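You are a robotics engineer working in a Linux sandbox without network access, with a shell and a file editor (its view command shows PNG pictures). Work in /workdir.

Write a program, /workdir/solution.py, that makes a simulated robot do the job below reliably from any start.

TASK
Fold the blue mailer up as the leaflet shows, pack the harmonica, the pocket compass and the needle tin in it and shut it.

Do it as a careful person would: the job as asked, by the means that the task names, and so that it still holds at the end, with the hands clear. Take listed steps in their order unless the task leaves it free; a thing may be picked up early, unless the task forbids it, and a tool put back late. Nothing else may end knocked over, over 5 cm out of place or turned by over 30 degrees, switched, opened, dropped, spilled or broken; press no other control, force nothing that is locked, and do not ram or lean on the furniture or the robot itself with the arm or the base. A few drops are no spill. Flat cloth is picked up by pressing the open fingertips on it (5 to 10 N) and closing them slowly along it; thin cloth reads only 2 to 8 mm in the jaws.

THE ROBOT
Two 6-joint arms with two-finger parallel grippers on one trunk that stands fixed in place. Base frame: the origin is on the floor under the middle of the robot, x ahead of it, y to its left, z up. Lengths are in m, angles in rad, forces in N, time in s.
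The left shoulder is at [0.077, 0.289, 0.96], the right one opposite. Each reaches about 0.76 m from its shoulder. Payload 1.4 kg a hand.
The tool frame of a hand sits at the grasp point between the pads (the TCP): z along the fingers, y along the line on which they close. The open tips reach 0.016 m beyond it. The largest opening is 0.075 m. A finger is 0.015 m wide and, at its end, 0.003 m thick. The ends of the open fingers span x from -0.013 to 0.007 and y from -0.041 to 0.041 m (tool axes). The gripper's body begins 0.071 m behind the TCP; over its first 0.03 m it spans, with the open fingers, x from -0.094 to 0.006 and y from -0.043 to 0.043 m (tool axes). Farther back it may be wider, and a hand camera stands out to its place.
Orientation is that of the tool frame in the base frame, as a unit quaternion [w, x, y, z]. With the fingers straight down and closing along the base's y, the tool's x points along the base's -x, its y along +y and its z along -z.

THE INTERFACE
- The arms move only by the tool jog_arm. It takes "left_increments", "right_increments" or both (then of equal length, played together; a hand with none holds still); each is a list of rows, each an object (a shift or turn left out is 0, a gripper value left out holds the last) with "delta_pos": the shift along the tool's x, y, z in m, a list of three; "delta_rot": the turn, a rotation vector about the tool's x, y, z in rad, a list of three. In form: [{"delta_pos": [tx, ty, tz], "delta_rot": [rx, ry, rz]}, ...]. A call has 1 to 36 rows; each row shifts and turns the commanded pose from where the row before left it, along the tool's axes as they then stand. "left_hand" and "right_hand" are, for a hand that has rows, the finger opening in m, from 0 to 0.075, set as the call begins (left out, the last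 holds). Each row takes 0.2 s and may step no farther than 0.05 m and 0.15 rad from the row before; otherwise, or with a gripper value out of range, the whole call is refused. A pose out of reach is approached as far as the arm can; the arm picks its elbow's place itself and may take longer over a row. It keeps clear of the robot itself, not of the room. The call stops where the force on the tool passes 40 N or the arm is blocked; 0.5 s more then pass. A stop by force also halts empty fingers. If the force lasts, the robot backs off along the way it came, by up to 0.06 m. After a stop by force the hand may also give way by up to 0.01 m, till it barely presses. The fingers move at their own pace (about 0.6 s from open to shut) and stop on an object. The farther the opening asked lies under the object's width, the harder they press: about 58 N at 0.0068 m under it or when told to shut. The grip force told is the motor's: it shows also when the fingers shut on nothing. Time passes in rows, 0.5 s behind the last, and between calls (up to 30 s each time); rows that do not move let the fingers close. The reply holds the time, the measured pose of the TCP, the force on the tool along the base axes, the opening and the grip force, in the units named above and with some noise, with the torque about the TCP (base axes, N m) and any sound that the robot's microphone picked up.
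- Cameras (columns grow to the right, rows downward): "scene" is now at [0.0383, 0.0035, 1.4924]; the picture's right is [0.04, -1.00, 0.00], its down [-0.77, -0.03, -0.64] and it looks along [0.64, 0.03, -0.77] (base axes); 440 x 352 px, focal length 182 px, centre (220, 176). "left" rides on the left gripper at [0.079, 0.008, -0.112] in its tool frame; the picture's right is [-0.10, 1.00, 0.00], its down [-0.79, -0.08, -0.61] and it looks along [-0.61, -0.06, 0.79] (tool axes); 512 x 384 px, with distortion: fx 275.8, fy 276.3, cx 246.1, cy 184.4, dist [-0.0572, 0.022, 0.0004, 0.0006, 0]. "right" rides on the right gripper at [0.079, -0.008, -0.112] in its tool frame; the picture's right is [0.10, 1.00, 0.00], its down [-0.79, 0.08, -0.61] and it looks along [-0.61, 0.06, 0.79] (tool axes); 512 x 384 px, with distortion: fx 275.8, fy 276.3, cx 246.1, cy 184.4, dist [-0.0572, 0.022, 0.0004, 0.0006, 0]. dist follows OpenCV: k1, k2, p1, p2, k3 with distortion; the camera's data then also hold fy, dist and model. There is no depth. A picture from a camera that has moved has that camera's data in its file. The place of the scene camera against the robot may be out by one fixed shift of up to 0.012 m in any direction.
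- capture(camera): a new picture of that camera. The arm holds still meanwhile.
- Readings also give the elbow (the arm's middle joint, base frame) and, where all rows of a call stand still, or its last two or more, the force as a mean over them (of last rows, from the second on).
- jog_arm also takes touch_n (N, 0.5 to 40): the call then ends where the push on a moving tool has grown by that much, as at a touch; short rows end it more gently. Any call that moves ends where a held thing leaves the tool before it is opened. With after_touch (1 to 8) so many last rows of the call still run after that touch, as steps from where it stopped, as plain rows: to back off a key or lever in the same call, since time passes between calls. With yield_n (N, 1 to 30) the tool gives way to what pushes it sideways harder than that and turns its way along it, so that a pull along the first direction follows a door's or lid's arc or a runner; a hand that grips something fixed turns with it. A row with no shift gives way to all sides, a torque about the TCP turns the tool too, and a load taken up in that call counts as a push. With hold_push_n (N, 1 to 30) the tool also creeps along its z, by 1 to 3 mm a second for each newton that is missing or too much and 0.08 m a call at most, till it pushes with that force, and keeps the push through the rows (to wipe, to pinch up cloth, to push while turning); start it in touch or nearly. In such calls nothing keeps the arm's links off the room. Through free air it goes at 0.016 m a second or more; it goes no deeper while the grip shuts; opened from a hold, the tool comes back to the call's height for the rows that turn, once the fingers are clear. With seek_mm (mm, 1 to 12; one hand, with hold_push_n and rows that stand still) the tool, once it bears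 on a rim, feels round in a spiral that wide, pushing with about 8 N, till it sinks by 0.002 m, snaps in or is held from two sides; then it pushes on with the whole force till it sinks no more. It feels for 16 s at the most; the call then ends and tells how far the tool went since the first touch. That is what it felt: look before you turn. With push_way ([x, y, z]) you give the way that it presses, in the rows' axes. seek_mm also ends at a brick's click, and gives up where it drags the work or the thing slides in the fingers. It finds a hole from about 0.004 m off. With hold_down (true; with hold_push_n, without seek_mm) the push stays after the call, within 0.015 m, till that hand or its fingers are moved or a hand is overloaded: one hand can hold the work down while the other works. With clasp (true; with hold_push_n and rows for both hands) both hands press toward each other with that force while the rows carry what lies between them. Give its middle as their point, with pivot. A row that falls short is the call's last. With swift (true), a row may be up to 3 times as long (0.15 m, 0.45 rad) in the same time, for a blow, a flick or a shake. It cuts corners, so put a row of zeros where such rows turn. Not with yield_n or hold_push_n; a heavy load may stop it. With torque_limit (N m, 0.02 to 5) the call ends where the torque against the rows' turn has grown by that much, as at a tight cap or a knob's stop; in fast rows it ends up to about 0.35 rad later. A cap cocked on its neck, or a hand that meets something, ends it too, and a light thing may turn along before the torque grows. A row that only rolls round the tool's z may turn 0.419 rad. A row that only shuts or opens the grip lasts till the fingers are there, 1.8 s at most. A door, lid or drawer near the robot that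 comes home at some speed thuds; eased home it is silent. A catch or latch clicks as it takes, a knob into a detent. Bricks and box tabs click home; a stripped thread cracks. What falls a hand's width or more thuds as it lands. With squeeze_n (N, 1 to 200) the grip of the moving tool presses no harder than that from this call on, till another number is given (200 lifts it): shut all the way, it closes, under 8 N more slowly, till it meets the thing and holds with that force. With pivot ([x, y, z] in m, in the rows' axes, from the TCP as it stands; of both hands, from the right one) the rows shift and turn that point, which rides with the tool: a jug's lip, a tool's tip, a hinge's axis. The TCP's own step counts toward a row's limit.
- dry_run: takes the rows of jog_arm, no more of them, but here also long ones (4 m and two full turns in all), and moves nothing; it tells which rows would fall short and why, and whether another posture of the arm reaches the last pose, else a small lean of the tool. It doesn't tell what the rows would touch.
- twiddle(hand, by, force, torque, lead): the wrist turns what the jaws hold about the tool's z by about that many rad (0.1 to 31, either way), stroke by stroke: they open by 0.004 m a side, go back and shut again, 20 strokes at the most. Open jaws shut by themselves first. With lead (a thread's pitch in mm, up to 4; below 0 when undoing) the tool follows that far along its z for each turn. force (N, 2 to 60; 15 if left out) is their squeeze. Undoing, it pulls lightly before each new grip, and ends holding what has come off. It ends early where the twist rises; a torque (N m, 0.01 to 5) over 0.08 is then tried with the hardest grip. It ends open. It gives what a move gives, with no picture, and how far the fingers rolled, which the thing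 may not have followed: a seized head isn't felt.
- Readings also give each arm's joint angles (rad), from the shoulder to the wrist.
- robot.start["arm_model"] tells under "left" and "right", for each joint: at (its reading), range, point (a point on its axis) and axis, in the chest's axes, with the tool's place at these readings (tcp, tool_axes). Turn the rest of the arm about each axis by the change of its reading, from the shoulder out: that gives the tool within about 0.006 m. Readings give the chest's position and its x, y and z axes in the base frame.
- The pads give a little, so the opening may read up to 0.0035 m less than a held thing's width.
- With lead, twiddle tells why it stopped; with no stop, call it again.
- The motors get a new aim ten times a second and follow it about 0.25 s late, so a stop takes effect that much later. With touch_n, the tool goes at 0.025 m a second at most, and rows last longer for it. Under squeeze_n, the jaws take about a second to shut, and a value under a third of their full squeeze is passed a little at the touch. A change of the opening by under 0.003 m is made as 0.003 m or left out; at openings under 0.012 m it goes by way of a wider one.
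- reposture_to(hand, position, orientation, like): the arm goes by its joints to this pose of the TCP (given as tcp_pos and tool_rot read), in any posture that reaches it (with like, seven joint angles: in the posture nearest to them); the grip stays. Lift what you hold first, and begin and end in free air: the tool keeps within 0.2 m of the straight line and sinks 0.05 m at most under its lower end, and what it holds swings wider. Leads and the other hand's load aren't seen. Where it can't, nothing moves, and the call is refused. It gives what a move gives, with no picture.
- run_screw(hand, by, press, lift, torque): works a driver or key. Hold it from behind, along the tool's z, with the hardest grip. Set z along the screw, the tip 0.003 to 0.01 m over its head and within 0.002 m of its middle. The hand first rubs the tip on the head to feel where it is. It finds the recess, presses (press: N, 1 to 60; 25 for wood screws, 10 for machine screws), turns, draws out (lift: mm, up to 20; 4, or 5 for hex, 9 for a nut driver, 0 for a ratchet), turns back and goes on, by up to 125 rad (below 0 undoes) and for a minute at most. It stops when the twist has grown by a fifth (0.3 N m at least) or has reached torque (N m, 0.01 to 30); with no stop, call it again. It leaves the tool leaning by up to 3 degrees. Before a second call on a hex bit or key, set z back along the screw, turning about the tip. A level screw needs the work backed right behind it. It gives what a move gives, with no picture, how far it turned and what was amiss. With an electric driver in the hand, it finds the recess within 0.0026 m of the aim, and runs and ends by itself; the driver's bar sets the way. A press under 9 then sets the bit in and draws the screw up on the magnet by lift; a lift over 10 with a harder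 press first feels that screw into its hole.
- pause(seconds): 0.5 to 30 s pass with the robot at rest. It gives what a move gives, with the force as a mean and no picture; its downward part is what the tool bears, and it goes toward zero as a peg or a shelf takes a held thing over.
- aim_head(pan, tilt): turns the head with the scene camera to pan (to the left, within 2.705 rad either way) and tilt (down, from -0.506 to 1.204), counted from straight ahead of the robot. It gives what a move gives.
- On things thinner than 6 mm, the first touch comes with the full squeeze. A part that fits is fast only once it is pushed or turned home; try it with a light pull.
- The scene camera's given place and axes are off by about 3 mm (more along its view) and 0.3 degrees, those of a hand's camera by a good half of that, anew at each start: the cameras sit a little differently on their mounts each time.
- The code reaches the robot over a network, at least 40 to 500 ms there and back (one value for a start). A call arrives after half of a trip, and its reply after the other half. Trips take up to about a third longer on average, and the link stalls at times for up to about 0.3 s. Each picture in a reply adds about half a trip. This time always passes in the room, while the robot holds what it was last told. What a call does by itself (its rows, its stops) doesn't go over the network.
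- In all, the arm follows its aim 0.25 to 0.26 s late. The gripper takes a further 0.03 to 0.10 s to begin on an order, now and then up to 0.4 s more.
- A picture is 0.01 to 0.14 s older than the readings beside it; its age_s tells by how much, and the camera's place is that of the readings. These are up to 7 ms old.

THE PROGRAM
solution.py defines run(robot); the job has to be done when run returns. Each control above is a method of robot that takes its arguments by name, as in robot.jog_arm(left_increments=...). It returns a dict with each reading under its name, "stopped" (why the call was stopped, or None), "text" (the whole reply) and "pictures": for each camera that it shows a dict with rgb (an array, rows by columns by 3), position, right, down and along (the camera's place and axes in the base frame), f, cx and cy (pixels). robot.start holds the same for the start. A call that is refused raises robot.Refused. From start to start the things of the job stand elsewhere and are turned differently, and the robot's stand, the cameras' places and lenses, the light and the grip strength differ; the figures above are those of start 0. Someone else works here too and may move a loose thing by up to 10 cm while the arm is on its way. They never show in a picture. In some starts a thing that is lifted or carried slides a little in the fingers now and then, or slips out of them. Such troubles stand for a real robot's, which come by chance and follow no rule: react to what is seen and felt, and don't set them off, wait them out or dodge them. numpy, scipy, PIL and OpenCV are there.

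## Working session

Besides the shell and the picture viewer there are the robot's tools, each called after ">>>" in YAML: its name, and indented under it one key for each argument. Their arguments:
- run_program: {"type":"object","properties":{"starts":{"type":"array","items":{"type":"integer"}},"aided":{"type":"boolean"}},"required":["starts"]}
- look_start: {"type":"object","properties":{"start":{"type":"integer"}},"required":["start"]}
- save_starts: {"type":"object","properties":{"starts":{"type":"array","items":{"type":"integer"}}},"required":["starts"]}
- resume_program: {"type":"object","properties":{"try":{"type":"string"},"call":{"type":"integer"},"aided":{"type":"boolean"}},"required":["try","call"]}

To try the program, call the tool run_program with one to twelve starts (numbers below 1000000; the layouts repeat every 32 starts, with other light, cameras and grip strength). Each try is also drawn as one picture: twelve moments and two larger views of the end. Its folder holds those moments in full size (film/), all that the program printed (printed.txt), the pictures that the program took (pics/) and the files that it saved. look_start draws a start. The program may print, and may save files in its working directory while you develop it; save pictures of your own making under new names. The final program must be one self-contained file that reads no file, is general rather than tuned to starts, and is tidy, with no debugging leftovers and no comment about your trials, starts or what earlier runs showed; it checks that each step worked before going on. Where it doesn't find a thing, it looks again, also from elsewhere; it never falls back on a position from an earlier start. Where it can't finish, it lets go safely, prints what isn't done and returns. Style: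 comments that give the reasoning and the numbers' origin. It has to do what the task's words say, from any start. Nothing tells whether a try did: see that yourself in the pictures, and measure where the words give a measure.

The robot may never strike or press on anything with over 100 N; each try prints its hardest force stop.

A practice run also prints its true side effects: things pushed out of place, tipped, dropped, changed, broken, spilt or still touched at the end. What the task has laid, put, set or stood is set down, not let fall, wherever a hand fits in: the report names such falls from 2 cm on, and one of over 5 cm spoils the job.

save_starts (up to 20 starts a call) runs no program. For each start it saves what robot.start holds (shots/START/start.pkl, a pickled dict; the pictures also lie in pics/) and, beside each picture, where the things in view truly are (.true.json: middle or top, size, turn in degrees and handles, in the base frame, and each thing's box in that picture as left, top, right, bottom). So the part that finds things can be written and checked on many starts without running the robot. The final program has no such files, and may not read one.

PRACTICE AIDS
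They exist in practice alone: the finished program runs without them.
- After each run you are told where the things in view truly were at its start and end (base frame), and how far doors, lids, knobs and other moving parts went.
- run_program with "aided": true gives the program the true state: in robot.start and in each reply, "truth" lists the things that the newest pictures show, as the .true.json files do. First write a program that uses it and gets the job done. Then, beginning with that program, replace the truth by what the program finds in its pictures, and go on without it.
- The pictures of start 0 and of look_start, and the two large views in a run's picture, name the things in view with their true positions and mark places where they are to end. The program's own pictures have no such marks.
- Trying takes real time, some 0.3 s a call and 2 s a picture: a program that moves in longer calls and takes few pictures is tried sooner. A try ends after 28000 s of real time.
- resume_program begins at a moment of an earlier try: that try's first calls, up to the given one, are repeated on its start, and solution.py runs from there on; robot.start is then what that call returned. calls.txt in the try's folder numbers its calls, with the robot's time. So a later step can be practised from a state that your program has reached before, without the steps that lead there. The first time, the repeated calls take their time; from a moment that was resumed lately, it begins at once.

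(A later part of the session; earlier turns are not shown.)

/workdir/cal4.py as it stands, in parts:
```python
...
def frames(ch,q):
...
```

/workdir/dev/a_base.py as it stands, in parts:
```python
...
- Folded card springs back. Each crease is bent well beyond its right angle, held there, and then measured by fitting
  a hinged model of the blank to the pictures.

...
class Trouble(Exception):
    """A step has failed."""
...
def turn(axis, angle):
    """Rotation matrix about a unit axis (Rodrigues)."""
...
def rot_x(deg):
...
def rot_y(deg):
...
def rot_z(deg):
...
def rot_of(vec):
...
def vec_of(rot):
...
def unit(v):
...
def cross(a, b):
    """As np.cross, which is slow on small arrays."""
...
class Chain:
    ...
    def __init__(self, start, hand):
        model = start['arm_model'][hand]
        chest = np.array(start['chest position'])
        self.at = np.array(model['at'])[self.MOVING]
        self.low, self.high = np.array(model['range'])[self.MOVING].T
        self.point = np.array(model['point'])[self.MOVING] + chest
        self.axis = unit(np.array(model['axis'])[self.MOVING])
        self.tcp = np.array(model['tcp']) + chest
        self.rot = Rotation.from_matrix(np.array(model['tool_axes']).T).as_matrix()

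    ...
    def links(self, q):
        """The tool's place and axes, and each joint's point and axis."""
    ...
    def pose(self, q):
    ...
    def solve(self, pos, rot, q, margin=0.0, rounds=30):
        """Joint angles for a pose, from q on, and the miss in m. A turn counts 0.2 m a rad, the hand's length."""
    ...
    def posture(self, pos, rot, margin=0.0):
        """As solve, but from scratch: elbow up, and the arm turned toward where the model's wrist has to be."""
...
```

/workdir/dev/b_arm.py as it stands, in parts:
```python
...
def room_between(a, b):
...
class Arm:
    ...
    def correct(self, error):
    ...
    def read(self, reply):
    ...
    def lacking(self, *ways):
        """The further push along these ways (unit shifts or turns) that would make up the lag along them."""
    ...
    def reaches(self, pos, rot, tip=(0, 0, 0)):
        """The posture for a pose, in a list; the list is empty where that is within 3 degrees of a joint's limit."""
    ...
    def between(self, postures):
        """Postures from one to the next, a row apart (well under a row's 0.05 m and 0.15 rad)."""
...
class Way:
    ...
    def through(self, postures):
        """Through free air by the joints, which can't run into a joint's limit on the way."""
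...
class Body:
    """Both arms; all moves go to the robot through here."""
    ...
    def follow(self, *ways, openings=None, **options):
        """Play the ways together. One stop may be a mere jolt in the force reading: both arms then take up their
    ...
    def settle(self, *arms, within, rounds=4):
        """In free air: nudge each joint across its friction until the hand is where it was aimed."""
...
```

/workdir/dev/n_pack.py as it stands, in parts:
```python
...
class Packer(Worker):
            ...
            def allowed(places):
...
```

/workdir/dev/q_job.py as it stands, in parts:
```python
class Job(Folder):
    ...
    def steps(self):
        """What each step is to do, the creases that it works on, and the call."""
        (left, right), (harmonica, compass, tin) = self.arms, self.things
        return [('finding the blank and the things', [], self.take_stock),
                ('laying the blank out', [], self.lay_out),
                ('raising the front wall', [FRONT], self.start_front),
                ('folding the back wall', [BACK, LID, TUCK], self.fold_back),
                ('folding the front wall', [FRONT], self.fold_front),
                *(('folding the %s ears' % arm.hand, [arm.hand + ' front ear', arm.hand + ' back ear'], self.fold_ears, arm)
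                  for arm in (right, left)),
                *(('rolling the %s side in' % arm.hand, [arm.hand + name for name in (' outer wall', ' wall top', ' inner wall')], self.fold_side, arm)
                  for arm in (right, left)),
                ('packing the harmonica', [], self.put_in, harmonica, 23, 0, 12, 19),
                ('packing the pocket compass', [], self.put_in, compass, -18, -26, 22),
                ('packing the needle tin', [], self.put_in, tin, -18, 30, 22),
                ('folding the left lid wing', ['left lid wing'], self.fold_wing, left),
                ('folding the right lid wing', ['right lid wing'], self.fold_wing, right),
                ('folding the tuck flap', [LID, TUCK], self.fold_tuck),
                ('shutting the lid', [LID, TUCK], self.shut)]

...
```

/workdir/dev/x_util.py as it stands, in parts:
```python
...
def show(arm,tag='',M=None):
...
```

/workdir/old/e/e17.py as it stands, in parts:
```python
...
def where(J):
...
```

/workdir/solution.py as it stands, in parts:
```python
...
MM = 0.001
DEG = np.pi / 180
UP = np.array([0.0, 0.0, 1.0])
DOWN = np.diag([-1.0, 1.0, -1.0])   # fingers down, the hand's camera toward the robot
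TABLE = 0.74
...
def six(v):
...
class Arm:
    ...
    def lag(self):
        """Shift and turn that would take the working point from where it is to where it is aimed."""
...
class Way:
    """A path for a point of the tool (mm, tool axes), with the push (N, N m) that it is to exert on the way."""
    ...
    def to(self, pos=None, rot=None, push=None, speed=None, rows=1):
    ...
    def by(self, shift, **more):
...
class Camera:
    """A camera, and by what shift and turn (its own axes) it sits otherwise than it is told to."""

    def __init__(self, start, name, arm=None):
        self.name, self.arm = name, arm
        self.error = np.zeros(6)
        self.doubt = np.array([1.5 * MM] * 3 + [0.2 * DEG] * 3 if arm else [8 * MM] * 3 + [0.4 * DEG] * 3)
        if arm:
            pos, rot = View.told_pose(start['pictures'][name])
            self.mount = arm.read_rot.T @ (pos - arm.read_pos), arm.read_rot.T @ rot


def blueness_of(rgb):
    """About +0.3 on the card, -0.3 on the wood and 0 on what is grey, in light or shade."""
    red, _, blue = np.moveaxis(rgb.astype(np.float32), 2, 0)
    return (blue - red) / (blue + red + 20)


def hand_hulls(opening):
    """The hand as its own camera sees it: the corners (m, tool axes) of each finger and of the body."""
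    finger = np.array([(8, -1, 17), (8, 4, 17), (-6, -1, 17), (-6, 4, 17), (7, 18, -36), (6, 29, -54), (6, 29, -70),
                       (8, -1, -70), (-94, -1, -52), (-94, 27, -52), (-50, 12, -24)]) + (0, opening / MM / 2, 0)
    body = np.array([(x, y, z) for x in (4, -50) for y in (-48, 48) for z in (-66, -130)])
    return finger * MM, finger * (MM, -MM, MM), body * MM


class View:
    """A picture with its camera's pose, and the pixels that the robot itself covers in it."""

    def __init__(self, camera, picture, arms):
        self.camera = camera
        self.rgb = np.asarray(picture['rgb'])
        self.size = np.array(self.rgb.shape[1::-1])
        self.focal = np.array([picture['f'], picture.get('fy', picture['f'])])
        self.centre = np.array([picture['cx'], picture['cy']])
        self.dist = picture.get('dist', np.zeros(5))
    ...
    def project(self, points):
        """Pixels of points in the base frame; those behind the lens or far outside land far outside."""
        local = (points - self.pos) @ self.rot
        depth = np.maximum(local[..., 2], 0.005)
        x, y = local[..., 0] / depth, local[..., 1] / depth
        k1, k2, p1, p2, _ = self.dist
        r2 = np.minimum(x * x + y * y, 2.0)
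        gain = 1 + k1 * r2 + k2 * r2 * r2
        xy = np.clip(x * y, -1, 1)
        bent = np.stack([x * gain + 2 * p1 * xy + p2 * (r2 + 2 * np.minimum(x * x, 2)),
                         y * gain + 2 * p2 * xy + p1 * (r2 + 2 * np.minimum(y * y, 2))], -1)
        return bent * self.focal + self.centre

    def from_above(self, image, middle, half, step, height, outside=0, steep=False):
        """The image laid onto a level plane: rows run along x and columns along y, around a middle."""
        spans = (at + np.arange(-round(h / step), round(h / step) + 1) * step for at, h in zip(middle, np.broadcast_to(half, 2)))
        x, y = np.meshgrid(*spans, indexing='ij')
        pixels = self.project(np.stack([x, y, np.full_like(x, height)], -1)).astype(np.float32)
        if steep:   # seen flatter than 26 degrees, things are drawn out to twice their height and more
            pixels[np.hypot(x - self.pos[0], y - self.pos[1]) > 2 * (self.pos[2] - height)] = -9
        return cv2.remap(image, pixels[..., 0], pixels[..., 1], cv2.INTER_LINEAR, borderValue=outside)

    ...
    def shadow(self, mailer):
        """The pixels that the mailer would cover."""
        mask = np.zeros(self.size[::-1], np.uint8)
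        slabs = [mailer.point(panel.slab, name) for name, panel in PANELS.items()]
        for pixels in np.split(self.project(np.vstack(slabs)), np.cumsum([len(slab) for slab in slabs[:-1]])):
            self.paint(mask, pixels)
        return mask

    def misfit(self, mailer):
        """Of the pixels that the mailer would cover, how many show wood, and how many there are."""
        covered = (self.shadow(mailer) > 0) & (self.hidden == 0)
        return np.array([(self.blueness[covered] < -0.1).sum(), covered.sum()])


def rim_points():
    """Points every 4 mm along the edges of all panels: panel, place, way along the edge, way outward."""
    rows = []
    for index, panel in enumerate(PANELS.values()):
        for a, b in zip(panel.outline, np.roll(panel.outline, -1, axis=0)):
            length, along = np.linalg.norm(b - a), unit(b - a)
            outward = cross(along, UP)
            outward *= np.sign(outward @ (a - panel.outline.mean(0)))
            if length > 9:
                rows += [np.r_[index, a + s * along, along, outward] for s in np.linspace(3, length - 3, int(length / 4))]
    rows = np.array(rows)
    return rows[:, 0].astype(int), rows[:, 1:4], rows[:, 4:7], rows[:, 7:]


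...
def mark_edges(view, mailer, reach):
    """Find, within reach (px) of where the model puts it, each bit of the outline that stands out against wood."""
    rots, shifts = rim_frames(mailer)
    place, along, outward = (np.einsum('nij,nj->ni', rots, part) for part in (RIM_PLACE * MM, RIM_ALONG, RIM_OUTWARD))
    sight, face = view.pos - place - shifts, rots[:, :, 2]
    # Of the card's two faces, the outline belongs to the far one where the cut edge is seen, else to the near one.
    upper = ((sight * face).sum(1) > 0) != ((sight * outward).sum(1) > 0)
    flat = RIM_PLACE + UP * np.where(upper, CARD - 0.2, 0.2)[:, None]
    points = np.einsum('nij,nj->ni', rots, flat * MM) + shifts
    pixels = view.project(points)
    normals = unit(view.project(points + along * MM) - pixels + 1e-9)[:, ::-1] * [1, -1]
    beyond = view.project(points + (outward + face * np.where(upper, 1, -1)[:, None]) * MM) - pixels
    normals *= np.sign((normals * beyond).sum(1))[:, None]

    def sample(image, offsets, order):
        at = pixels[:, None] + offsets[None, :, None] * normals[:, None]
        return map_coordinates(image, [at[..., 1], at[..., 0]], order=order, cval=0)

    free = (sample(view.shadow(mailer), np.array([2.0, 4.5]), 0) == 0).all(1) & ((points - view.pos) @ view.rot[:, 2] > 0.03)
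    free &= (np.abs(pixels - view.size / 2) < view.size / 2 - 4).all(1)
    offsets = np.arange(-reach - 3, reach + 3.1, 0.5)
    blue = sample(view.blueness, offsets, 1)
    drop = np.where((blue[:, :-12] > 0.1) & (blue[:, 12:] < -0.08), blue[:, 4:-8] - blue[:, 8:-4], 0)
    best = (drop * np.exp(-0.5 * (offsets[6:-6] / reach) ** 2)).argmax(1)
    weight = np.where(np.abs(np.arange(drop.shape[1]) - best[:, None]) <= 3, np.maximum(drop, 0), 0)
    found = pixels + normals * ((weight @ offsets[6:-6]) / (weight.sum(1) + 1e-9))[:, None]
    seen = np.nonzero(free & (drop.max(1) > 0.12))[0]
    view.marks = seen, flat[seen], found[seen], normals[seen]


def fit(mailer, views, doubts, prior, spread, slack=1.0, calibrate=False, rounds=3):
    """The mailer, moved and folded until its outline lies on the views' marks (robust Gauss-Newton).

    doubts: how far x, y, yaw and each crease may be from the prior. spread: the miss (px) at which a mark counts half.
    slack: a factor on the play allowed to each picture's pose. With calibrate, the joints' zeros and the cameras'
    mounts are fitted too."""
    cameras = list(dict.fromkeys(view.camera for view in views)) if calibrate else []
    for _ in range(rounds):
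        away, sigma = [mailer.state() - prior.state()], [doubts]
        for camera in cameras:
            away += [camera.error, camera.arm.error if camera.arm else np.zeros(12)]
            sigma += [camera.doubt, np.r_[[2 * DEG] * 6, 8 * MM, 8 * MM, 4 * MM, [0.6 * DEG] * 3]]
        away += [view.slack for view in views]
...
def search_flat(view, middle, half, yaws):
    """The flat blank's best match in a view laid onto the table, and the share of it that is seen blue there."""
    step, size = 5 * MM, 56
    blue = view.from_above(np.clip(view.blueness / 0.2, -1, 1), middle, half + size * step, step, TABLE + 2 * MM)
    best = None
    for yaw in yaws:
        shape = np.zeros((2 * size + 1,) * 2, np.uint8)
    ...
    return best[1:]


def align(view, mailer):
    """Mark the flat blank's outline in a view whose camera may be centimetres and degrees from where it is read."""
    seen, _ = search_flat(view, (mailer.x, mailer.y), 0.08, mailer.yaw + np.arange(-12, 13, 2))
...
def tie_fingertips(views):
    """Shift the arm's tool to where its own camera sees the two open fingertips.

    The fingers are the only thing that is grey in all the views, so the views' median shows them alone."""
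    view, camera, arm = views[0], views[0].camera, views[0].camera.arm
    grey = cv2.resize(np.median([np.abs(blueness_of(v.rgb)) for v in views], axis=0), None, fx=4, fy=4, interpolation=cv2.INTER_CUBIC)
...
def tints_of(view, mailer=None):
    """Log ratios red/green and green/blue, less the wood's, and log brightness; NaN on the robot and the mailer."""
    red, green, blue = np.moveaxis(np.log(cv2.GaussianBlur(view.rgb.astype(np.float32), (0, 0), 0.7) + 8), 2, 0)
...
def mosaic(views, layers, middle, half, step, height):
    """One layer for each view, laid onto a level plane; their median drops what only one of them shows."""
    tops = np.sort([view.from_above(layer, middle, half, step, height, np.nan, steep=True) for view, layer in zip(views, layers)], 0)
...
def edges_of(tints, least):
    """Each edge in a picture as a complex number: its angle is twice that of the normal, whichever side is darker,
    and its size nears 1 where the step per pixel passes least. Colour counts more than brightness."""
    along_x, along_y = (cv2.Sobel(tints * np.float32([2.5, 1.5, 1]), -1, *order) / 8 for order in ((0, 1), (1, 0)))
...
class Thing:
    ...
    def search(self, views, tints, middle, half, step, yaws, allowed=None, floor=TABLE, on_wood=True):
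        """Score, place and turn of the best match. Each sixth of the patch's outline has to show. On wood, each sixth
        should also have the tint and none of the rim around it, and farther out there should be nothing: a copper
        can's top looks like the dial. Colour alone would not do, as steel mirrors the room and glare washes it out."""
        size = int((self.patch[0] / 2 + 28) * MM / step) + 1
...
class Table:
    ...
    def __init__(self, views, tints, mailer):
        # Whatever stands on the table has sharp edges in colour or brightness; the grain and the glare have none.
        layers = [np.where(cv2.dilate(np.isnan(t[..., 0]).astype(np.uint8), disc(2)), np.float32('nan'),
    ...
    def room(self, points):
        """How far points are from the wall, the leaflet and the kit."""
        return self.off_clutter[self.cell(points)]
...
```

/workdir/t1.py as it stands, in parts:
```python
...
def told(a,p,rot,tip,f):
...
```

```bash
cd /workdir
cat > dev/c_box.py <<'E'


# ====================================================================================================== the mailer

CARD = 3.0   # mm; the creases lie in the middle of this thickness
FRONT, BACK, LID, TUCK = 'front wall', 'back wall', 'lid', 'tuck flap'


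class Panel:
    """A piece of the blank as it lies flat (mm): the piece that it hangs on, the way outward, and its outline.

    The outline starts and ends on the crease. u runs from the front wall to the lid, v to the left, w up."""

    def __init__(self, name, parent, outward, outline):
        self.name, self.parent = name, parent
        self.outline = np.c_[np.array(outline, float), np.zeros(len(outline))]
        self.outward = np.array([*outward, 0.0])
        self.axis = cross(self.outward, UP)
        self.hinge = (self.outline[0] + self.outline[-1]) / 2 + UP * CARD / 2
        # For keeping the hands off it: points 6 mm apart. For drawing it: the rims of both faces.
        corners = self.outline[:, :2].astype(np.float32)
        grid = np.mgrid[-120:280:6, -222:222:6].reshape(2, -1).T.astype(float)
        grid = grid[((grid > corners.min(0)) & (grid < corners.max(0))).all(1)]
        points = [p for p in grid if cv2.pointPolygonTest(corners, tuple(p), False) > 0]
        for a, b in zip(corners, np.roll(corners, 1, axis=0)):
            points += list(np.linspace(a, b, int(np.linalg.norm(b - a) / 5) + 2))
        self.cloud = np.c_[points, np.full(len(points), CARD / 2)]
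        rim = np.linspace(self.outline, np.roll(self.outline, -1, axis=0), 3, endpoint=False).reshape(-1, 3)
        self.slab = np.vstack([rim, rim + UP * CARD])


def blank_panels():
    """The blank's cut and creases, as measured in pictures of it laid onto the table's plane."""
    def across_v(half):
        return half + [(u, -v) for u, v in half[::-1]]

    def across_u(half, side):
        return [(u, v * side) for u, v in half] + [(-u, v * side) for u, v in half[::-1]]

    panels = [
        Panel('floor', None, (1, 0), across_v([(-51.5, 88.3), (51.5, 88.3)])),
        Panel(FRONT, 'floor', (-1, 0), across_v([(-51.5, 85), (-114.3, 85), (-114.3, 11), (-105, 5)])),
        Panel(BACK, 'floor', (1, 0), across_v([(51.5, 85), (114.4, 85)])),
        Panel(LID, BACK, (1, 0), across_v([(114.4, 77), (214.1, 77)])),
        Panel(TUCK, LID, (1, 0), across_v([(214.1, 72.4), (250.9, 72.4), (259.8, 69.9), (266.8, 63.9), (271.2, 54.5)]))]
    ear = [(54.5, 85), (54.5, 129), (57.5, 132.4), (96.7, 132.5), (111, 107.7), (112.5, 85)]
    wing = [(116.5, 77), (117, 85), (124.7, 98.6), (135.3, 111.5), (148.6, 123.2), (160.7, 131.3), (189, 130.8),
            (207.9, 77)]
    for hand, side in (('left', 1), ('right', -1)):
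        out = (0, side)
        panels += [
            Panel(hand + ' front ear', FRONT, out, [(-u, v * side) for u, v in ear]),
            Panel(hand + ' back ear', BACK, out, [(u, v * side) for u, v in ear]),
            Panel(hand + ' outer wall', 'floor', out, across_u([(52.7, 88.3), (52.7, 151.3)], side)),
            Panel(hand + ' wall top', hand + ' outer wall', out, across_u([(48.8, 151.3), (48.8, 158.1)], side)),
            Panel(hand + ' inner wall', hand + ' wall top', out, across_u([(48.8, 158.1), (45.7, 219.6)], side)),
            Panel(hand + ' lid wing', LID, out, [(u, v * side) for u, v in wing])]
    return {panel.name: panel for panel in panels}


PANELS = blank_panels()
CREASES = list(PANELS)[1:]   # a crease goes by the name of the panel that hangs on it


def ears_of(hand):
    return [hand + ' front ear', hand + ' back ear']


def side_of(hand):
    return [hand + ' outer wall', hand + ' wall top', hand + ' inner wall']


def carries(crease, name):
    """Whether a panel moves when this crease folds."""
    return name is not None and (name == crease or carries(crease, PANELS[name].parent))


class Mailer:
    """Where the mailer's floor lies (m, degrees) and how far each crease is folded (degrees)."""

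    def __init__(self, x, y, yaw, folds=None):
        self.x, self.y, self.yaw = x, y, yaw
        self.folds = {**dict.fromkeys(CREASES, 0.0), **(folds or {})}
        self.frames = {'floor': (rot_z(yaw), np.array([x, y, TABLE]))}

    @classmethod
    def of(cls, state):
        return cls(*state[:3], dict(zip(CREASES, state[3:])))

    def state(self):
        return np.array([self.x, self.y, self.yaw, *self.folds.values()])

    def folded(self, folds):
        return Mailer(self.x, self.y, self.yaw, {**self.folds, **folds})

    def moved(self, x, y, yaw):
        return Mailer(x, y, yaw, self.folds)

    def sweep(self, creases, *keys, step):
        """The mailer as these creases go from each set of angles to the next, at most a step apart."""
        keys = np.array(keys, float)
        angles = [np.linspace(a, b, int(np.ceil(np.abs(b - a).max() / step)) + 1)[1:] for a, b in zip(keys, keys[1:])]
        return [self.folded(dict(zip(creases, row))) for row in np.vstack(angles)]

    def frame(self, name='floor'):
        """Turn and shift that take a panel from the flat drawing (in m) to the base frame."""
        if name not in self.frames:
            panel = PANELS[name]
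            rot, shift = self.frame(panel.parent)
            fold = turn(panel.axis, self.folds[name] * DEG)
            self.frames[name] = rot @ fold, shift + rot @ (panel.hinge - fold @ panel.hinge) * MM
        return self.frames[name]

    def point(self, flat, name='floor'):
        """Where a point of the drawing is that rides on this panel."""
        rot, shift = self.frame(name)
        return np.asarray(flat, float) * MM @ rot.T + shift

    def way(self, flat, name='floor'):
        """The same for a direction; its length stays."""
        return np.asarray(flat, float) @ self.frame(name)[0].T

    def local(self, point, name='floor'):
        rot, shift = self.frame(name)
        return (point - shift) @ rot / MM

    def cloud(self):
        return np.vstack([self.point(panel.cloud, name) for name, panel in PANELS.items()])
E
cat > dev/d_see.py <<'E'


# =============================================================================================== seeing the mailer

class Camera:
    """A camera, and by what shift and turn (its own axes) it sits otherwise than it is told to."""

    def __init__(self, start, name, arm=None):
        self.name, self.arm = name, arm
        self.error = np.zeros(6)
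        # The robot's description: the head's camera is out by up to 12 mm and 0.3 degrees, a hand's by far less.
        self.doubt = np.repeat((1.5 * MM, 0.2 * DEG) if arm else (8 * MM, 0.4 * DEG), 3)
        if arm:
            pos, rot = View.told_pose(start['pictures'][name])
            self.mount = arm.read_rot.T @ (pos - arm.read_pos), arm.read_rot.T @ rot


def blueness_of(rgb):
    """About +0.3 on the card, -0.3 on the wood and 0 on what is grey, in light or shade."""
    red, _, blue = np.moveaxis(rgb.astype(np.float32), 2, 0)
    return (blue - red) / (blue + red + 20)


def hand_hulls(opening):
    """The hand as its own camera sees it: the corners (m, tool axes) of each finger and of the body."""
    finger = np.array([(8, -1, 17), (8, 4, 17), (-6, -1, 17), (-6, 4, 17), (7, 18, -36), (6, 29, -54), (6, 29, -70),
                       (8, -1, -70), (-94, -1, -52), (-94, 27, -52), (-50, 12, -24)]) + (0, opening / MM / 2, 0)
    body = np.array([(x, y, z) for x in (4, -50) for y in (-48, 48) for z in (-66, -130)])
    return finger * MM, finger * (MM, -MM, MM), body * MM


class View:
    """A picture with its camera's pose, and the pixels that the robot itself covers in it."""

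    def __init__(self, camera, picture, arms):
        self.camera = camera
        self.rgb = np.asarray(picture['rgb'])
        self.size = np.array(self.rgb.shape[1::-1])
        self.focal = np.array([picture['f'], picture.get('fy', picture['f'])])
        self.centre = np.array([picture['cx'], picture['cy']])
        self.dist = picture.get('dist', np.zeros(5))
        self.told = self.told_pose(picture)
        if camera.arm:
            rot = self.told[1] @ camera.mount[1].T
            self.q = camera.arm.angles(self.told[0] - rot @ camera.mount[0], rot, camera.arm.q)
        self.slack = np.zeros(6)        # play in the joints, different in each picture
        self.marks = self.miss = None   # where the mailer's outline was found, and how far the model is from that
        self.place()
        self.hidden = np.zeros(self.size[::-1], np.uint8)
        for arm in arms:
            self.hide(arm)

    @staticmethod
    def told_pose(picture):
        axes = np.array([picture['right'], picture['down'], picture['along']]).T
        return np.array(picture['position']), Rotation.from_matrix(axes).as_matrix()

    def place(self):
        """Work out the camera's true pose with the calibration as it now stands."""
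        pos, rot = self.told
        if self.camera.arm:
            pos, rot = self.camera.arm.pose(self.q, self.camera.mount[0])
            rot = rot @ self.camera.mount[1]
        error = self.camera.error + self.slack
        self.pos, self.rot = pos + rot @ error[:3], rot @ rot_of(error[3:])

    def hide(self, arm):
        (pos, rot), own = arm.pose(), arm is self.camera.arm
        for hull in hand_hulls(arm.gap):
            corners = hull @ rot.T + pos
            if own or ((corners - self.pos) @ self.rot[:, 2]).min() > 0.02:
                self.paint(self.hidden, self.project(corners))
        for *centre, radius in [] if own else arm.balls(arm.q):
            depth = (centre - self.pos) @ self.rot[:, 2]
            if depth > radius + 0.01:
                pixel = np.clip(self.project(np.array(centre)), -3e3, 3e3).astype(int).tolist()
                cv2.circle(self.hidden, pixel, int(self.focal[0] * (radius + 0.004) / depth), 1, -1)

    @functools.cached_property
    def blueness(self):
        return blueness_of(self.rgb) * (1 - self.hidden)

    @functools.cached_property
    def cardness(self):
        """1 on the card, -1 on the wood; grey, which may be the wall, counts a little against card."""
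        return np.clip((self.blueness - 0.03) / 0.1, -1, 1) * (1 - self.hidden)

    def project(self, points):
        """Pixels of points in the base frame; those behind the lens or far outside land far outside."""
        local = (points - self.pos) @ self.rot
        depth = np.maximum(local[..., 2], 0.005)
        x, y = local[..., 0] / depth, local[..., 1] / depth
        k1, k2, p1, p2, _ = self.dist
        r2 = np.minimum(x * x + y * y, 2.0)
        gain = 1 + k1 * r2 + k2 * r2 * r2
        xy = np.clip(x * y, -1, 1)
        bent = np.stack([x * gain + 2 * p1 * xy + p2 * (r2 + 2 * np.minimum(x * x, 2)),
                         y * gain + 2 * p2 * xy + p1 * (r2 + 2 * np.minimum(y * y, 2))], -1)
        return bent * self.focal + self.centre

    def from_above(self, image, middle, half, step, height, outside=0, steep=False):
        """The image laid onto a level plane: rows run along x and columns along y, around a middle."""
        counts = [round(h / step) for h in np.broadcast_to(half, 2)]
        x, y = np.meshgrid(*(at + np.arange(-n, n + 1) * step for at, n in zip(middle, counts)), indexing='ij')
        pixels = self.project(np.stack([x, y, np.full_like(x, height)], -1)).astype(np.float32)
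        if steep:   # seen flatter than 26 degrees, things are drawn out to twice their height and more
            pixels[np.hypot(x - self.pos[0], y - self.pos[1]) > 2 * (self.pos[2] - height)] = -9
        return cv2.remap(image, pixels[..., 0], pixels[..., 1], cv2.INTER_LINEAR, borderValue=outside)

    @staticmethod
    def paint(mask, pixels):
        cv2.fillConvexPoly(mask, cv2.convexHull(np.round(np.clip(pixels, -3e3, 3e3) * 8).astype(np.int32)), 1, shift=3)

    def shadow(self, mailer):
        """The pixels that the mailer would cover."""
        mask = np.zeros(self.size[::-1], np.uint8)
        slabs = [mailer.point(panel.slab, name) for name, panel in PANELS.items()]
        for pixels in np.split(self.project(np.vstack(slabs)), np.cumsum([len(slab) for slab in slabs[:-1]])):
            self.paint(mask, pixels)
        return mask

    def misfit(self, mailer):
        """Of the pixels that the mailer would cover, how many show wood, and how many there are."""
        covered = (self.shadow(mailer) > 0) & (self.hidden == 0)
        return np.array([(self.blueness[covered] < -0.1).sum(), covered.sum()])


def rim_points():
    """Points every 4 mm along the edges of all panels: panel, place, way along the edge, way outward."""
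    rows = []
    for index, panel in enumerate(PANELS.values()):
        for a, b in zip(panel.outline, np.roll(panel.outline, -1, axis=0)):
            length, along = np.linalg.norm(b - a), unit(b - a)
            outward = cross(along, UP)
            outward *= np.sign(outward @ (a - panel.outline.mean(0)))
            if length > 9:
                spans = np.linspace(3, length - 3, int(length / 4))
                rows += [np.r_[index, a + s * along, along, outward] for s in spans]
    rows = np.array(rows)
    return rows[:, 0].astype(int), rows[:, 1:4], rows[:, 4:7], rows[:, 7:]


RIM_PANEL, RIM_PLACE, RIM_ALONG, RIM_OUTWARD = rim_points()
RIM_MOVED = np.array([[carries(crease, name) for crease in CREASES] for name in PANELS])[RIM_PANEL]


def rim_frames(mailer):
    return [np.array(part)[RIM_PANEL] for part in zip(*(mailer.frame(name) for name in PANELS))]


def each_turned(rots, vectors):
    return np.einsum('nij,nj->ni', rots, vectors)


def mark_edges(view, mailer, reach):
    """Find, within reach (px) of where the model puts it, each bit of the outline that stands out against wood."""
    rots, shifts = rim_frames(mailer)
    place, along, outward = (each_turned(rots, part) for part in (RIM_PLACE * MM, RIM_ALONG, RIM_OUTWARD))
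    sight, face = view.pos - place - shifts, rots[:, :, 2]
    # Of the card's two faces, the outline belongs to the far one where the cut edge is seen, else to the near one.
    upper = ((sight * face).sum(1) > 0) != ((sight * outward).sum(1) > 0)
    flat = RIM_PLACE + UP * np.where(upper, CARD - 0.2, 0.2)[:, None]
    points = each_turned(rots, flat * MM) + shifts
    pixels = view.project(points)
    normals = unit(view.project(points + along * MM) - pixels + 1e-9)[:, ::-1] * [1, -1]
    beyond = view.project(points + (outward + face * np.where(upper, 1, -1)[:, None]) * MM) - pixels
    normals *= np.sign((normals * beyond).sum(1))[:, None]

    def sample(image, offsets, order):
        at = pixels[:, None] + offsets[None, :, None] * normals[:, None]
        return map_coordinates(image, [at[..., 1], at[..., 0]], order=order, cval=0)

    free = (sample(view.shadow(mailer), np.array([2.0, 4.5]), 0) == 0).all(1)
    free &= ((points - view.pos) @ view.rot[:, 2] > 0.03) & (np.abs(pixels - view.size / 2) < view.size / 2 - 4).all(1)
    # An edge has card 3 px inside and wood 3 px outside; it lies at the middle of the drop in blueness.
    offsets = np.arange(-reach - 3, reach + 3.1, 0.5)
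    blue = sample(view.blueness, offsets, 1)
    drop = np.where((blue[:, :-12] > 0.1) & (blue[:, 12:] < -0.08), blue[:, 4:-8] - blue[:, 8:-4], 0)
    best = (drop * np.exp(-0.5 * (offsets[6:-6] / reach) ** 2)).argmax(1)
    weight = np.where(np.abs(np.arange(drop.shape[1]) - best[:, None]) <= 3, np.maximum(drop, 0), 0)
    found = pixels + normals * ((weight @ offsets[6:-6]) / (weight.sum(1) + 1e-9))[:, None]
    seen = np.nonzero(free & (drop.max(1) > 0.12))[0]
    view.marks = seen, flat[seen], found[seen], normals[seen]


def doubts_of(shift=0.0, yaw=0.0, creases=None):
    """How far x, y, yaw and each crease may be from what is expected."""
    return np.array([shift, shift, yaw] + [(creases or {}).get(name, 0.0) for name in CREASES]) + 1e-9


# The tool is out by 2 to 6 degrees in all: some 2 in each joint, and a little in the place and tilt of the arm's foot.
ARM_DOUBT = np.r_[[2 * DEG] * 6, 8 * MM, 8 * MM, 4 * MM, [0.6 * DEG] * 3]
SLACK_DOUBT = np.repeat((0.6 * MM, 0.15 * DEG), 3)   # about the gears' play


def fit(mailer, views, doubts, prior, spread, slack=1.0, calibrating=False, rounds=3):
    """The mailer, moved and folded until its outline lies on the views' marks (robust Gauss-Newton).

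    spread is the miss (px) at which a mark counts half, slack a factor on the play allowed to each picture's pose.
    The unknowns: the mailer's state; when calibrating, 6 for each camera and 12 for its arm; 6 for each picture."""
    cameras = list(dict.fromkeys(view.camera for view in views)) if calibrating else []
    for _ in range(rounds):
        away, sigma = [mailer.state() - prior.state()], [doubts]
        for camera in cameras:
            away += [camera.error, camera.arm.error if camera.arm else np.zeros(12)]
            sigma += [camera.doubt, ARM_DOUBT]
        away = np.concatenate(away + [view.slack for view in views])
        sigma = np.concatenate(sigma + [SLACK_DOUBT * slack] * len(views)) + 1e-9
        normal, pull = np.eye(len(away)), -away / sigma
        rots, shifts = rim_frames(mailer)
        axes = np.array([UP] + [mailer.way(PANELS[name].axis, name) for name in CREASES])
        pivots = np.array([mailer.point((0, 0, 0))] + [mailer.point(PANELS[name].hinge, name) for name in CREASES])
        for index, view in enumerate(views):
            seen, flat, found, normals = view.marks
            points = each_turned(rots[seen], flat * MM) + shifts[seen]
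            pixels = view.project(points)
            view.miss = ((found - pixels) * normals).sum(1)
            slope = np.stack([((view.project(points + 1e-5 * way) - pixels) * normals).sum(1) / 1e-5
                              for way in np.eye(3)], 1)

            def turning(about, at):
                return cross(points, slope) @ about.T - slope @ cross(about, at).T

            jac = np.zeros((len(seen), len(away)))
            jac[:, :2] = slope[:, :2]
            jac[:, 2:len(doubts)] = turning(axes, pivots) * DEG
            jac[:, 3:len(doubts)] *= RIM_MOVED[seen]
            by_camera = -np.c_[slope @ view.rot, turning(view.rot.T, np.tile(view.pos, (3, 1)))]
            first = len(doubts) + 18 * len(cameras) + 6 * index
            jac[:, first:first + 6] = by_camera
            if calibrating:
                first = len(doubts) + 18 * cameras.index(view.camera)
                jac[:, first:first + 6] = by_camera
                if view.camera.arm:
                    _, _, joints, joint_axes = view.camera.arm.chain.links(view.q)
                    by_foot = np.c_[slope, turning(np.eye(3), joints[[0, 0, 0]])]
                    jac[:, first + 6:first + 18] = -np.c_[turning(joint_axes, joints), by_foot]
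            # Neighbouring marks share their errors, so each counts as if it were good to 1 px only.
            weight = 1 / (1 + (view.miss / spread) ** 2)
            jac *= sigma
            normal += jac.T @ (jac * weight[:, None])
            pull += jac.T @ (weight * view.miss)
        step = np.linalg.solve(normal, pull) * sigma
        mailer = Mailer.of(mailer.state() + step[:len(doubts)])
        rest = iter(step[len(doubts):].reshape(-1, 6))
        for camera in cameras:
            camera.error, error = camera.error + next(rest), np.r_[next(rest), next(rest)]
            if camera.arm:
                camera.arm.correct(camera.arm.error + error)
        for view in views:
            view.slack = view.slack + next(rest)
            view.place()
    return mailer


def refine(mailer, views, doubts, prior, reaches=(8, 5, 3), slack=1.0):
    """Mark and fit in turn, ever more narrowly. The head sees the mailer half as large as a hand does."""
    for reach in reaches:
        for view in views:
            mark_edges(view, mailer, reach if view.camera.arm else max(2, reach // 2))
        mailer = fit(mailer, views, doubts, prior, reach / 4, slack)
    return mailer


def scan(prior, views, doubts):
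    """The rough match that refine needs to start from: try each doubtful number in turn, in ever finer steps, for the
    mailer that covers the most card and the least wood. A shift by one doubt has to gain 150 px."""
    def score(state):
        mailer = Mailer.of(state)
        gain = sum(cv2.sumElems(view.cardness * view.shadow(mailer))[0] * (1 if view.camera.arm else 4)
                   for view in views)
        return gain - 150 * (((state - prior.state()) / doubts) ** 2).sum()

    state = prior.state()
    widths = doubts / np.r_[3 * MM, 3 * MM, 1.2, [3.0] * len(CREASES)]   # in units of what refine can make up
    best = score(state)
    for step, count in ((0.5, 4), (0.33, 2), (0.33, 5), (0.17, 2), (0.08, 2)):
        for index in np.argsort(-widths):
            if widths[index] * step < 0.3:
                break
            around = state
            for k in (*range(-count, 0), *range(1, count + 1)):
                trial = around + k * step * doubts * (np.arange(len(doubts)) == index)
                gain = score(trial)
                if gain > best:
                    best, state = gain, trial
    return Mailer.of(state)


def search_flat(view, middle, half, yaws):
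    """The flat blank's best match in a view laid onto the table, and the share of it that is seen blue there."""
    step, size = 5 * MM, 56   # the pattern reaches 280 mm from the floor's middle, as far as the tuck flap
    blue = view.from_above(np.clip(view.blueness / 0.2, -1, 1), middle, half + size * step, step, TABLE + 2 * MM)
    best = None
    for yaw in yaws:
        shape = np.zeros((2 * size + 1,) * 2, np.uint8)
        for panel in PANELS.values():
            corners = (panel.outline * MM @ rot_z(yaw).T)[:, 1::-1] / step + size
            cv2.fillPoly(shape, [np.round(corners * 8).astype(np.int32)], 1, shift=3)
        pattern = 2 * shape.astype(np.float32) - cv2.dilate(shape, np.ones((7, 7), np.uint8))
        _, score, _, (column, row) = cv2.minMaxLoc(cv2.matchTemplate(blue, pattern, cv2.TM_CCORR))
        if best is None or score > best[0]:
            share = (blue[row:row + len(shape), column:column + len(shape)][shape > 0] > 0.5).mean()
            centre = np.array(middle) + (np.array([row, column]) - (len(blue) - len(shape)) / 2) * step
            best = score, Mailer(*centre, yaw), share
    return best[1:]


def align(view, mailer):
    """Mark the flat blank's outline in a view whose camera may be centimetres and degrees from where it is read."""
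    seen, _ = search_flat(view, (mailer.x, mailer.y), 0.08, mailer.yaw + np.arange(-12, 13, 2))
    spin = rot_z(mailer.yaw - seen.yaw)
    pos = mailer.point((0, 0, 0)) + spin @ (view.pos - seen.point((0, 0, 0)))
    view.slack = np.r_[view.rot.T @ (pos - view.pos), vec_of(view.rot.T @ spin @ view.rot)]
    view.place()
    refine(mailer, [view], doubts_of(), mailer, (14, 9, 5, 3), slack=30)
    view.slack = np.zeros(6)
    view.place()


def calibrate(prior, views):
    """Fit the blank's place, the joints' zeros and the cameras' mounts to all the marked views at once."""
    mailer = prior
    for spread in (30, 8, 2):
        mailer = fit(mailer, views, doubts_of(0.02, 3), prior, spread, calibrating=True, rounds=2)
    for view in views:
        mark_edges(view, mailer, 3)
    return fit(mailer, views, doubts_of(0.02, 3), prior, 0.6, calibrating=True)


def tie_fingertips(views):
    """Shift the arm's tool to where its own camera sees the two open fingertips.

    The fingers are the only thing that is grey in all the views, so the views' median shows them alone. It is enlarged
    four times, and the apex of the grey patch is sought around each place where a tip should be."""
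    view, camera, arm = views[0], views[0].camera, views[0].camera.arm
    colour = np.median([np.abs(blueness_of(each.rgb)) for each in views], axis=0)
    colour = cv2.resize(colour, None, fx=4, fy=4, interpolation=cv2.INTER_CUBIC)
    view.slack = np.zeros(6)
    view.place()
    pos, rot = arm.pose(view.q)
    corners = pos + np.array([(6, -39, 14), (6, 39, 14)]) * MM @ rot.T
    found = []
    for column, row in np.round(4 * view.project(corners)).astype(int):
        patch = colour[row - 48:row + 64, column - 48:column + 48]
        _, parts = cv2.connectedComponents((patch < np.percentile(patch, (3, 70)).mean()).astype(np.uint8))
        rows, columns = np.nonzero(parts == np.bincount(parts[-1], parts[-1] > 0).argmax())
        apex = np.array([columns[rows < rows.min() + 8].mean() + column - 48, rows.min() + row - 48])
        found.append((apex - 1.5) / 4)
    slope = np.stack([(view.project(corners + MM * way) - view.project(corners)).ravel() for way in rot.T], 1)
    shift = np.linalg.lstsq(slope, (np.array(found) - view.project(corners)).ravel(), rcond=None)[0]
    if np.linalg.norm(shift) < 8:   # mm; more than the mount can be out means that something else was found
        arm.chain.tcp = arm.chain.tcp + arm.chain.rot @ shift * MM
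        camera.error[:3] -= camera.mount[1].T @ shift * MM
E
cat > dev/f_room.py <<'E'


# ================================================================================= seeing the table and the things

def tints_of(view, mailer=None):
    """Log ratios red/green and green/blue, less the wood's, and log brightness; NaN on the robot and the mailer."""
    red, green, blue = np.moveaxis(np.log(cv2.GaussianBlur(view.rgb.astype(np.float32), (0, 0), 0.7) + 8), 2, 0)
    tints = np.dstack([red - green, green - blue, green])
    tints[cv2.dilate(view.hidden | (view.shadow(mailer) if mailer else 0), np.ones((5, 5), np.uint8)) > 0] = np.nan
    wood = tints[tints[..., 0] + tints[..., 1] > 0.3]
    return tints - (np.median(wood, 0) if len(wood) else np.zeros(3, np.float32))


def mosaic(views, layers, *plane):
    """One layer for each view, laid onto a level plane; their median drops what only one of them shows."""
    tops = np.sort([view.from_above(layer, *plane, np.nan, steep=True) for view, layer in zip(views, layers)], 0)
    count = np.isfinite(tops).sum(0)[None]
    lower, upper = np.maximum(count - 1, 0) // 2, count // 2 % len(tops)
    return (np.take_along_axis(tops, lower, 0) + np.take_along_axis(tops, upper, 0))[0] / 2


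def disc(radius):
    return cv2.getStructuringElement(cv2.MORPH_ELLIPSE, (2 * radius + 1,) * 2)


def edges_of(tints, least):
    """Each edge in a picture as a complex number: its angle is twice that of the normal, whichever side is darker,
    and its size nears 1 where the step per pixel passes least. Colour counts more than brightness."""
    along_x, along_y = (cv2.Sobel(tints * np.float32([2.5, 1.5, 1]), -1, *order) / 8 for order in ((0, 1), (1, 0)))
    slope = along_x + 1j * along_y
    return (slope ** 2).sum(2) * (1 / ((np.abs(slope) ** 2).sum(2) + least ** 2))


class Thing:
    """One of the things to pack, with its sizes (mm) as measured in pictures. It is known by a patch on its top: the
    harmonica's steel cover, the compass's dial, the tin's red lid. patch is its length, width and corner radius; tint
    mixes the two log ratios to about 1 on it and 0 on wood."""
    HEIGHT = 0.016   # all three are 16 or 17 mm high

    def __init__(self, name, length, width, tint, patch):
        self.name, self.length, self.width = name, length * MM, width * MM
        self.tint, self.patch = np.float32([*tint, 0]), patch
        self.round = length == width
        self.pos, self.yaw = None, 0.0   # on the table; of a round thing, yaw is where its loop points

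    def search(self, views, tints, middle, half, step, yaws, allowed=None, floor=TABLE, on_wood=True):
        """Score, place and turn of the best match. Each sixth of the patch's outline has to show. On wood, each sixth
        should also have the tint and none of the rim around it, and farther out there should be nothing: a copper
        can's top looks like the dial. Colour alone would not do, as steel mirrors the room and glare washes it out."""
        size = int((self.patch[0] / 2 + 28) * MM / step) + 1
        half = np.round(np.array(half) / step) * step
        plane = middle, half + size * step, step, floor + self.HEIGHT
        colour = np.nan_to_num(mosaic(views, [layer @ self.tint for layer in tints], *plane))
        edges = np.array([edges_of(view.from_above(layer, *plane, (np.nan,) * 3, steep=True), 0.012 + 8 * step)
                          for view, layer in zip(views, tints)])
        edges = np.nansum(edges, 0) / np.maximum(np.isfinite(edges).sum(0), 1)
        clutter, colour = np.abs(edges) + 2 * np.clip(-colour - 0.8, 0, 1), np.clip(colour, -0.3, 1.5)
        grid = np.moveaxis(np.mgrid[-size:size + 1, -size:size + 1], 0, 2) * step / MM
        corner, radius, best = np.array(self.patch[:2]) / 2, self.patch[2], (-np.inf,)

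        def mean(image, area, factor=1.0):
            return cv2.filter2D(np.float32(image), -1, np.float32(area * factor / area.sum()))[size:-size, size:-size]

        for yaw in [self.yaw] if self.round else yaws:
            local = grid @ rot_z(yaw)[:2, :2]
            beyond = np.abs(local) - corner + radius
            outside = np.linalg.norm(np.maximum(beyond, 0), axis=2) + np.minimum(beyond.max(2), 0) - radius   # mm
            bearing = np.arctan2(local[..., 1] / corner[1], local[..., 0] / corner[0])
            sixths = np.round(bearing / (60 * DEG)) % 6 == np.arange(6)[:, None, None]
            normal = 2 * np.arctan2(*np.gradient(outside)[::-1])
            line = [mean(edges.real, part, np.cos(normal)) + mean(edges.imag, part, np.sin(normal))
                    for part in np.exp(-0.5 * (outside / max(1.2, 0.6 * step / MM)) ** 2) * sixths]
            score = (np.min(line, 0) + np.mean(line, 0)) / 2
            if on_wood:
                within = np.clip(0.5 - outside * MM / step, 0, 1)
                face = [mean(colour, part) for part in within * sixths]
                rim = [mean(colour, part) for part in (1 - within) * (outside < 8) * sixths]
                score += np.clip(np.min(face, 0) - np.max(rim, 0) + np.mean(face, 0) - np.mean(rim, 0), -2, 1.6) / 4
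                score -= 0.7 * mean(clutter, (outside > 16) & (outside < 27))
            places = middle - half + np.moveaxis(np.indices(score.shape), 0, 2) * step
            if allowed:
                score = score * allowed(places)
            if score.max() > best[0]:
                best = score.max(), places[np.unravel_index(score.argmax(), score.shape)], yaw
        return best

    def find_loop(self, view, tints):
        """The brass loop is the yellowest spot 2 to 5 mm outside the case; it sits half way up."""
        turns = np.arange(-180, 180, 5)
        ring = [[(*self.pos, TABLE + 0.009) + rot_z(a) @ (r * MM, 0, 0) for r in (26, 27.5, 29)] for a in turns]
        pixels = view.project(np.array(ring))
        yellow = np.nan_to_num(tints[..., 1] - tints[..., 0])
        yellow = map_coordinates(yellow, [pixels[..., 1], pixels[..., 0]], order=1).mean(1)
        self.yaw = turns[(yellow - np.minimum(np.roll(yellow, 4), np.roll(yellow, -4)).clip(0) * 2).argmax()]

    def cloud(self):
        spots = np.mgrid[-1:1:9j, -1:1:5j].reshape(2, -1).T
        spots = spots[np.linalg.norm(spots, axis=1) <= 1.1] if self.round else spots
        spots = self.pos + spots * (self.length / 2, self.width / 2) @ rot_z(self.yaw)[:2, :2].T
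        return np.c_[spots, np.full(len(spots), TABLE + 0.014)]

    def discs(self, pos, yaw):
        """Its footprint at a place, as a row of discs (x, y, radius)."""
        reach = (self.length - self.width) / 2
        spine = np.linspace(-reach, reach, 5)[:, None] * rot_z(yaw)[:2, 0]
        return np.c_[pos + spine, np.full(5, self.width / 2 + 0.005)]


def things_to_pack():
    return [Thing('harmonica', 100, 27, (-5, 0), (88, 25, 2)),
            Thing('pocket compass', 48, 48, (-5, 0), (42, 42, 21)),
            Thing('needle tin', 48, 36, (3, -3), (48, 36, 3))]


class Table:
    """The bare wood around the mailer, as a grid of cells over all that the arms can reach."""
    MIDDLE, HALF, CELL = np.array([0.5, 0.0]), np.array([0.39, 0.75]), 0.005

    def __init__(self, views, tints, mailer):
        sharp = mosaic(views, [self.sharpness(layer) for layer in tints], self.MIDDLE, self.HALF, self.CELL, TABLE)
        self.places = self.MIDDLE - self.HALF + np.moveaxis(np.indices(sharp.shape), 0, 2) * self.CELL
        self.plain, self.seed = sharp < 0.4, self.cell(mailer.point((20, 0, 0)))
        # The front edge is the first row, from the mailer toward the robot, that is mostly twice as sharp as the grain.
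        rows = np.ma.median(np.ma.masked_invalid(sharp[:, 50:250]), 1).filled(1)
        row = np.nonzero(rows[:self.seed[0]] > 2 * rows[self.seed[0]:self.seed[0] + 20].min())[0].max(initial=0)
        self.edge = self.places[row, 0, 0]
        self.plain |= self.distance(mailer.cloud()) < 0.02
        self.plain[:row + 1] = False
        self.flood(0.02)

    @staticmethod
    def sharpness(tints):
        """Whatever stands on the table has sharp edges in colour or brightness; the grain and the glare have none."""
        steps = cv2.morphologyEx(np.nan_to_num(tints), cv2.MORPH_GRADIENT, disc(2)) @ np.float32([2, 0, 1])
        return np.where(cv2.dilate(np.isnan(tints[..., 0]).astype(np.uint8), disc(2)), np.float32('nan'), steps)

    def cell(self, points):
        cells = np.round((np.asarray(points)[..., :2] - self.places[0, 0]) / self.CELL).astype(int)
        return tuple(np.moveaxis(np.clip(cells, 0, np.array(self.places.shape[:2]) - 1), -1, 0))

    def distance(self, points):
        """For each cell, how far it is from the nearest of these points."""
        mask = np.ones(self.places.shape[:2], np.uint8)
        mask[self.cell(points)] = 0
        return cv2.distanceTransform(mask, cv2.DIST_L2, 5) * self.CELL

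    def flood(self, radius):
        """Bare is what a disc can reach from the mailer, specks aside. All beyond that is clutter."""
        size = round(radius / self.CELL)
        _, parts, stats, _ = cv2.connectedComponentsWithStats((~self.plain).astype(np.uint8))
        plain = (self.plain | (stats[:, cv2.CC_STAT_AREA] < 30)[parts]).astype(np.uint8)
        _, parts = cv2.connectedComponents(cv2.erode(plain, disc(size)))
        self.bare = cv2.dilate((parts == parts[self.seed]).astype(np.uint8), disc(size + size // 4)) & plain > 0
        self.off_bare = self.distance(self.places[self.bare])
        clutter = ~self.bare & (self.places[..., 0] > self.edge + 0.03)
        self.off_clutter = self.distance(self.places[clutter])
        # For the hands: the radio kit far on the right is 0.1 m high, the leaflet and the wall are taller.
        foot = self.places[clutter & (self.off_bare < 0.06)][::3]
        self.cloud = np.vstack([np.c_[foot, np.full(len(foot), TABLE + z)][(foot[:, 1] > -0.38) | (z < 0.11)]
                                for z in np.arange(0.01, 0.3, 0.03)])

    def take_out(self, things):
        """The things will move, so they don't count as clutter; a wider disc then keeps out of the kit's gaps."""
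        for thing in things:
            near = self.distance(thing.discs(thing.pos, thing.yaw)) < thing.width / 2 + 0.03
            self.plain |= near & (self.places[..., 0] > self.edge)
        self.seed = self.cell((self.edge + 0.15, self.places[self.seed][1]))
        self.flood(0.06)

    def near_bare(self, points):
        return self.off_bare[self.cell(points)] < 0.045

    def room(self, points):
        """How far points are from the wall, the leaflet and the kit."""
        return self.off_clutter[self.cell(points)]
E
cat > dev/m_work.py <<'E'


# ======================================================================================= getting about and looking

TIP = (0, 0, 14)      # between the fingers' ends (mm, tool axes)
FLEX = 0.2 * MM       # how far the fingertips give per newton without the joints' readings showing it
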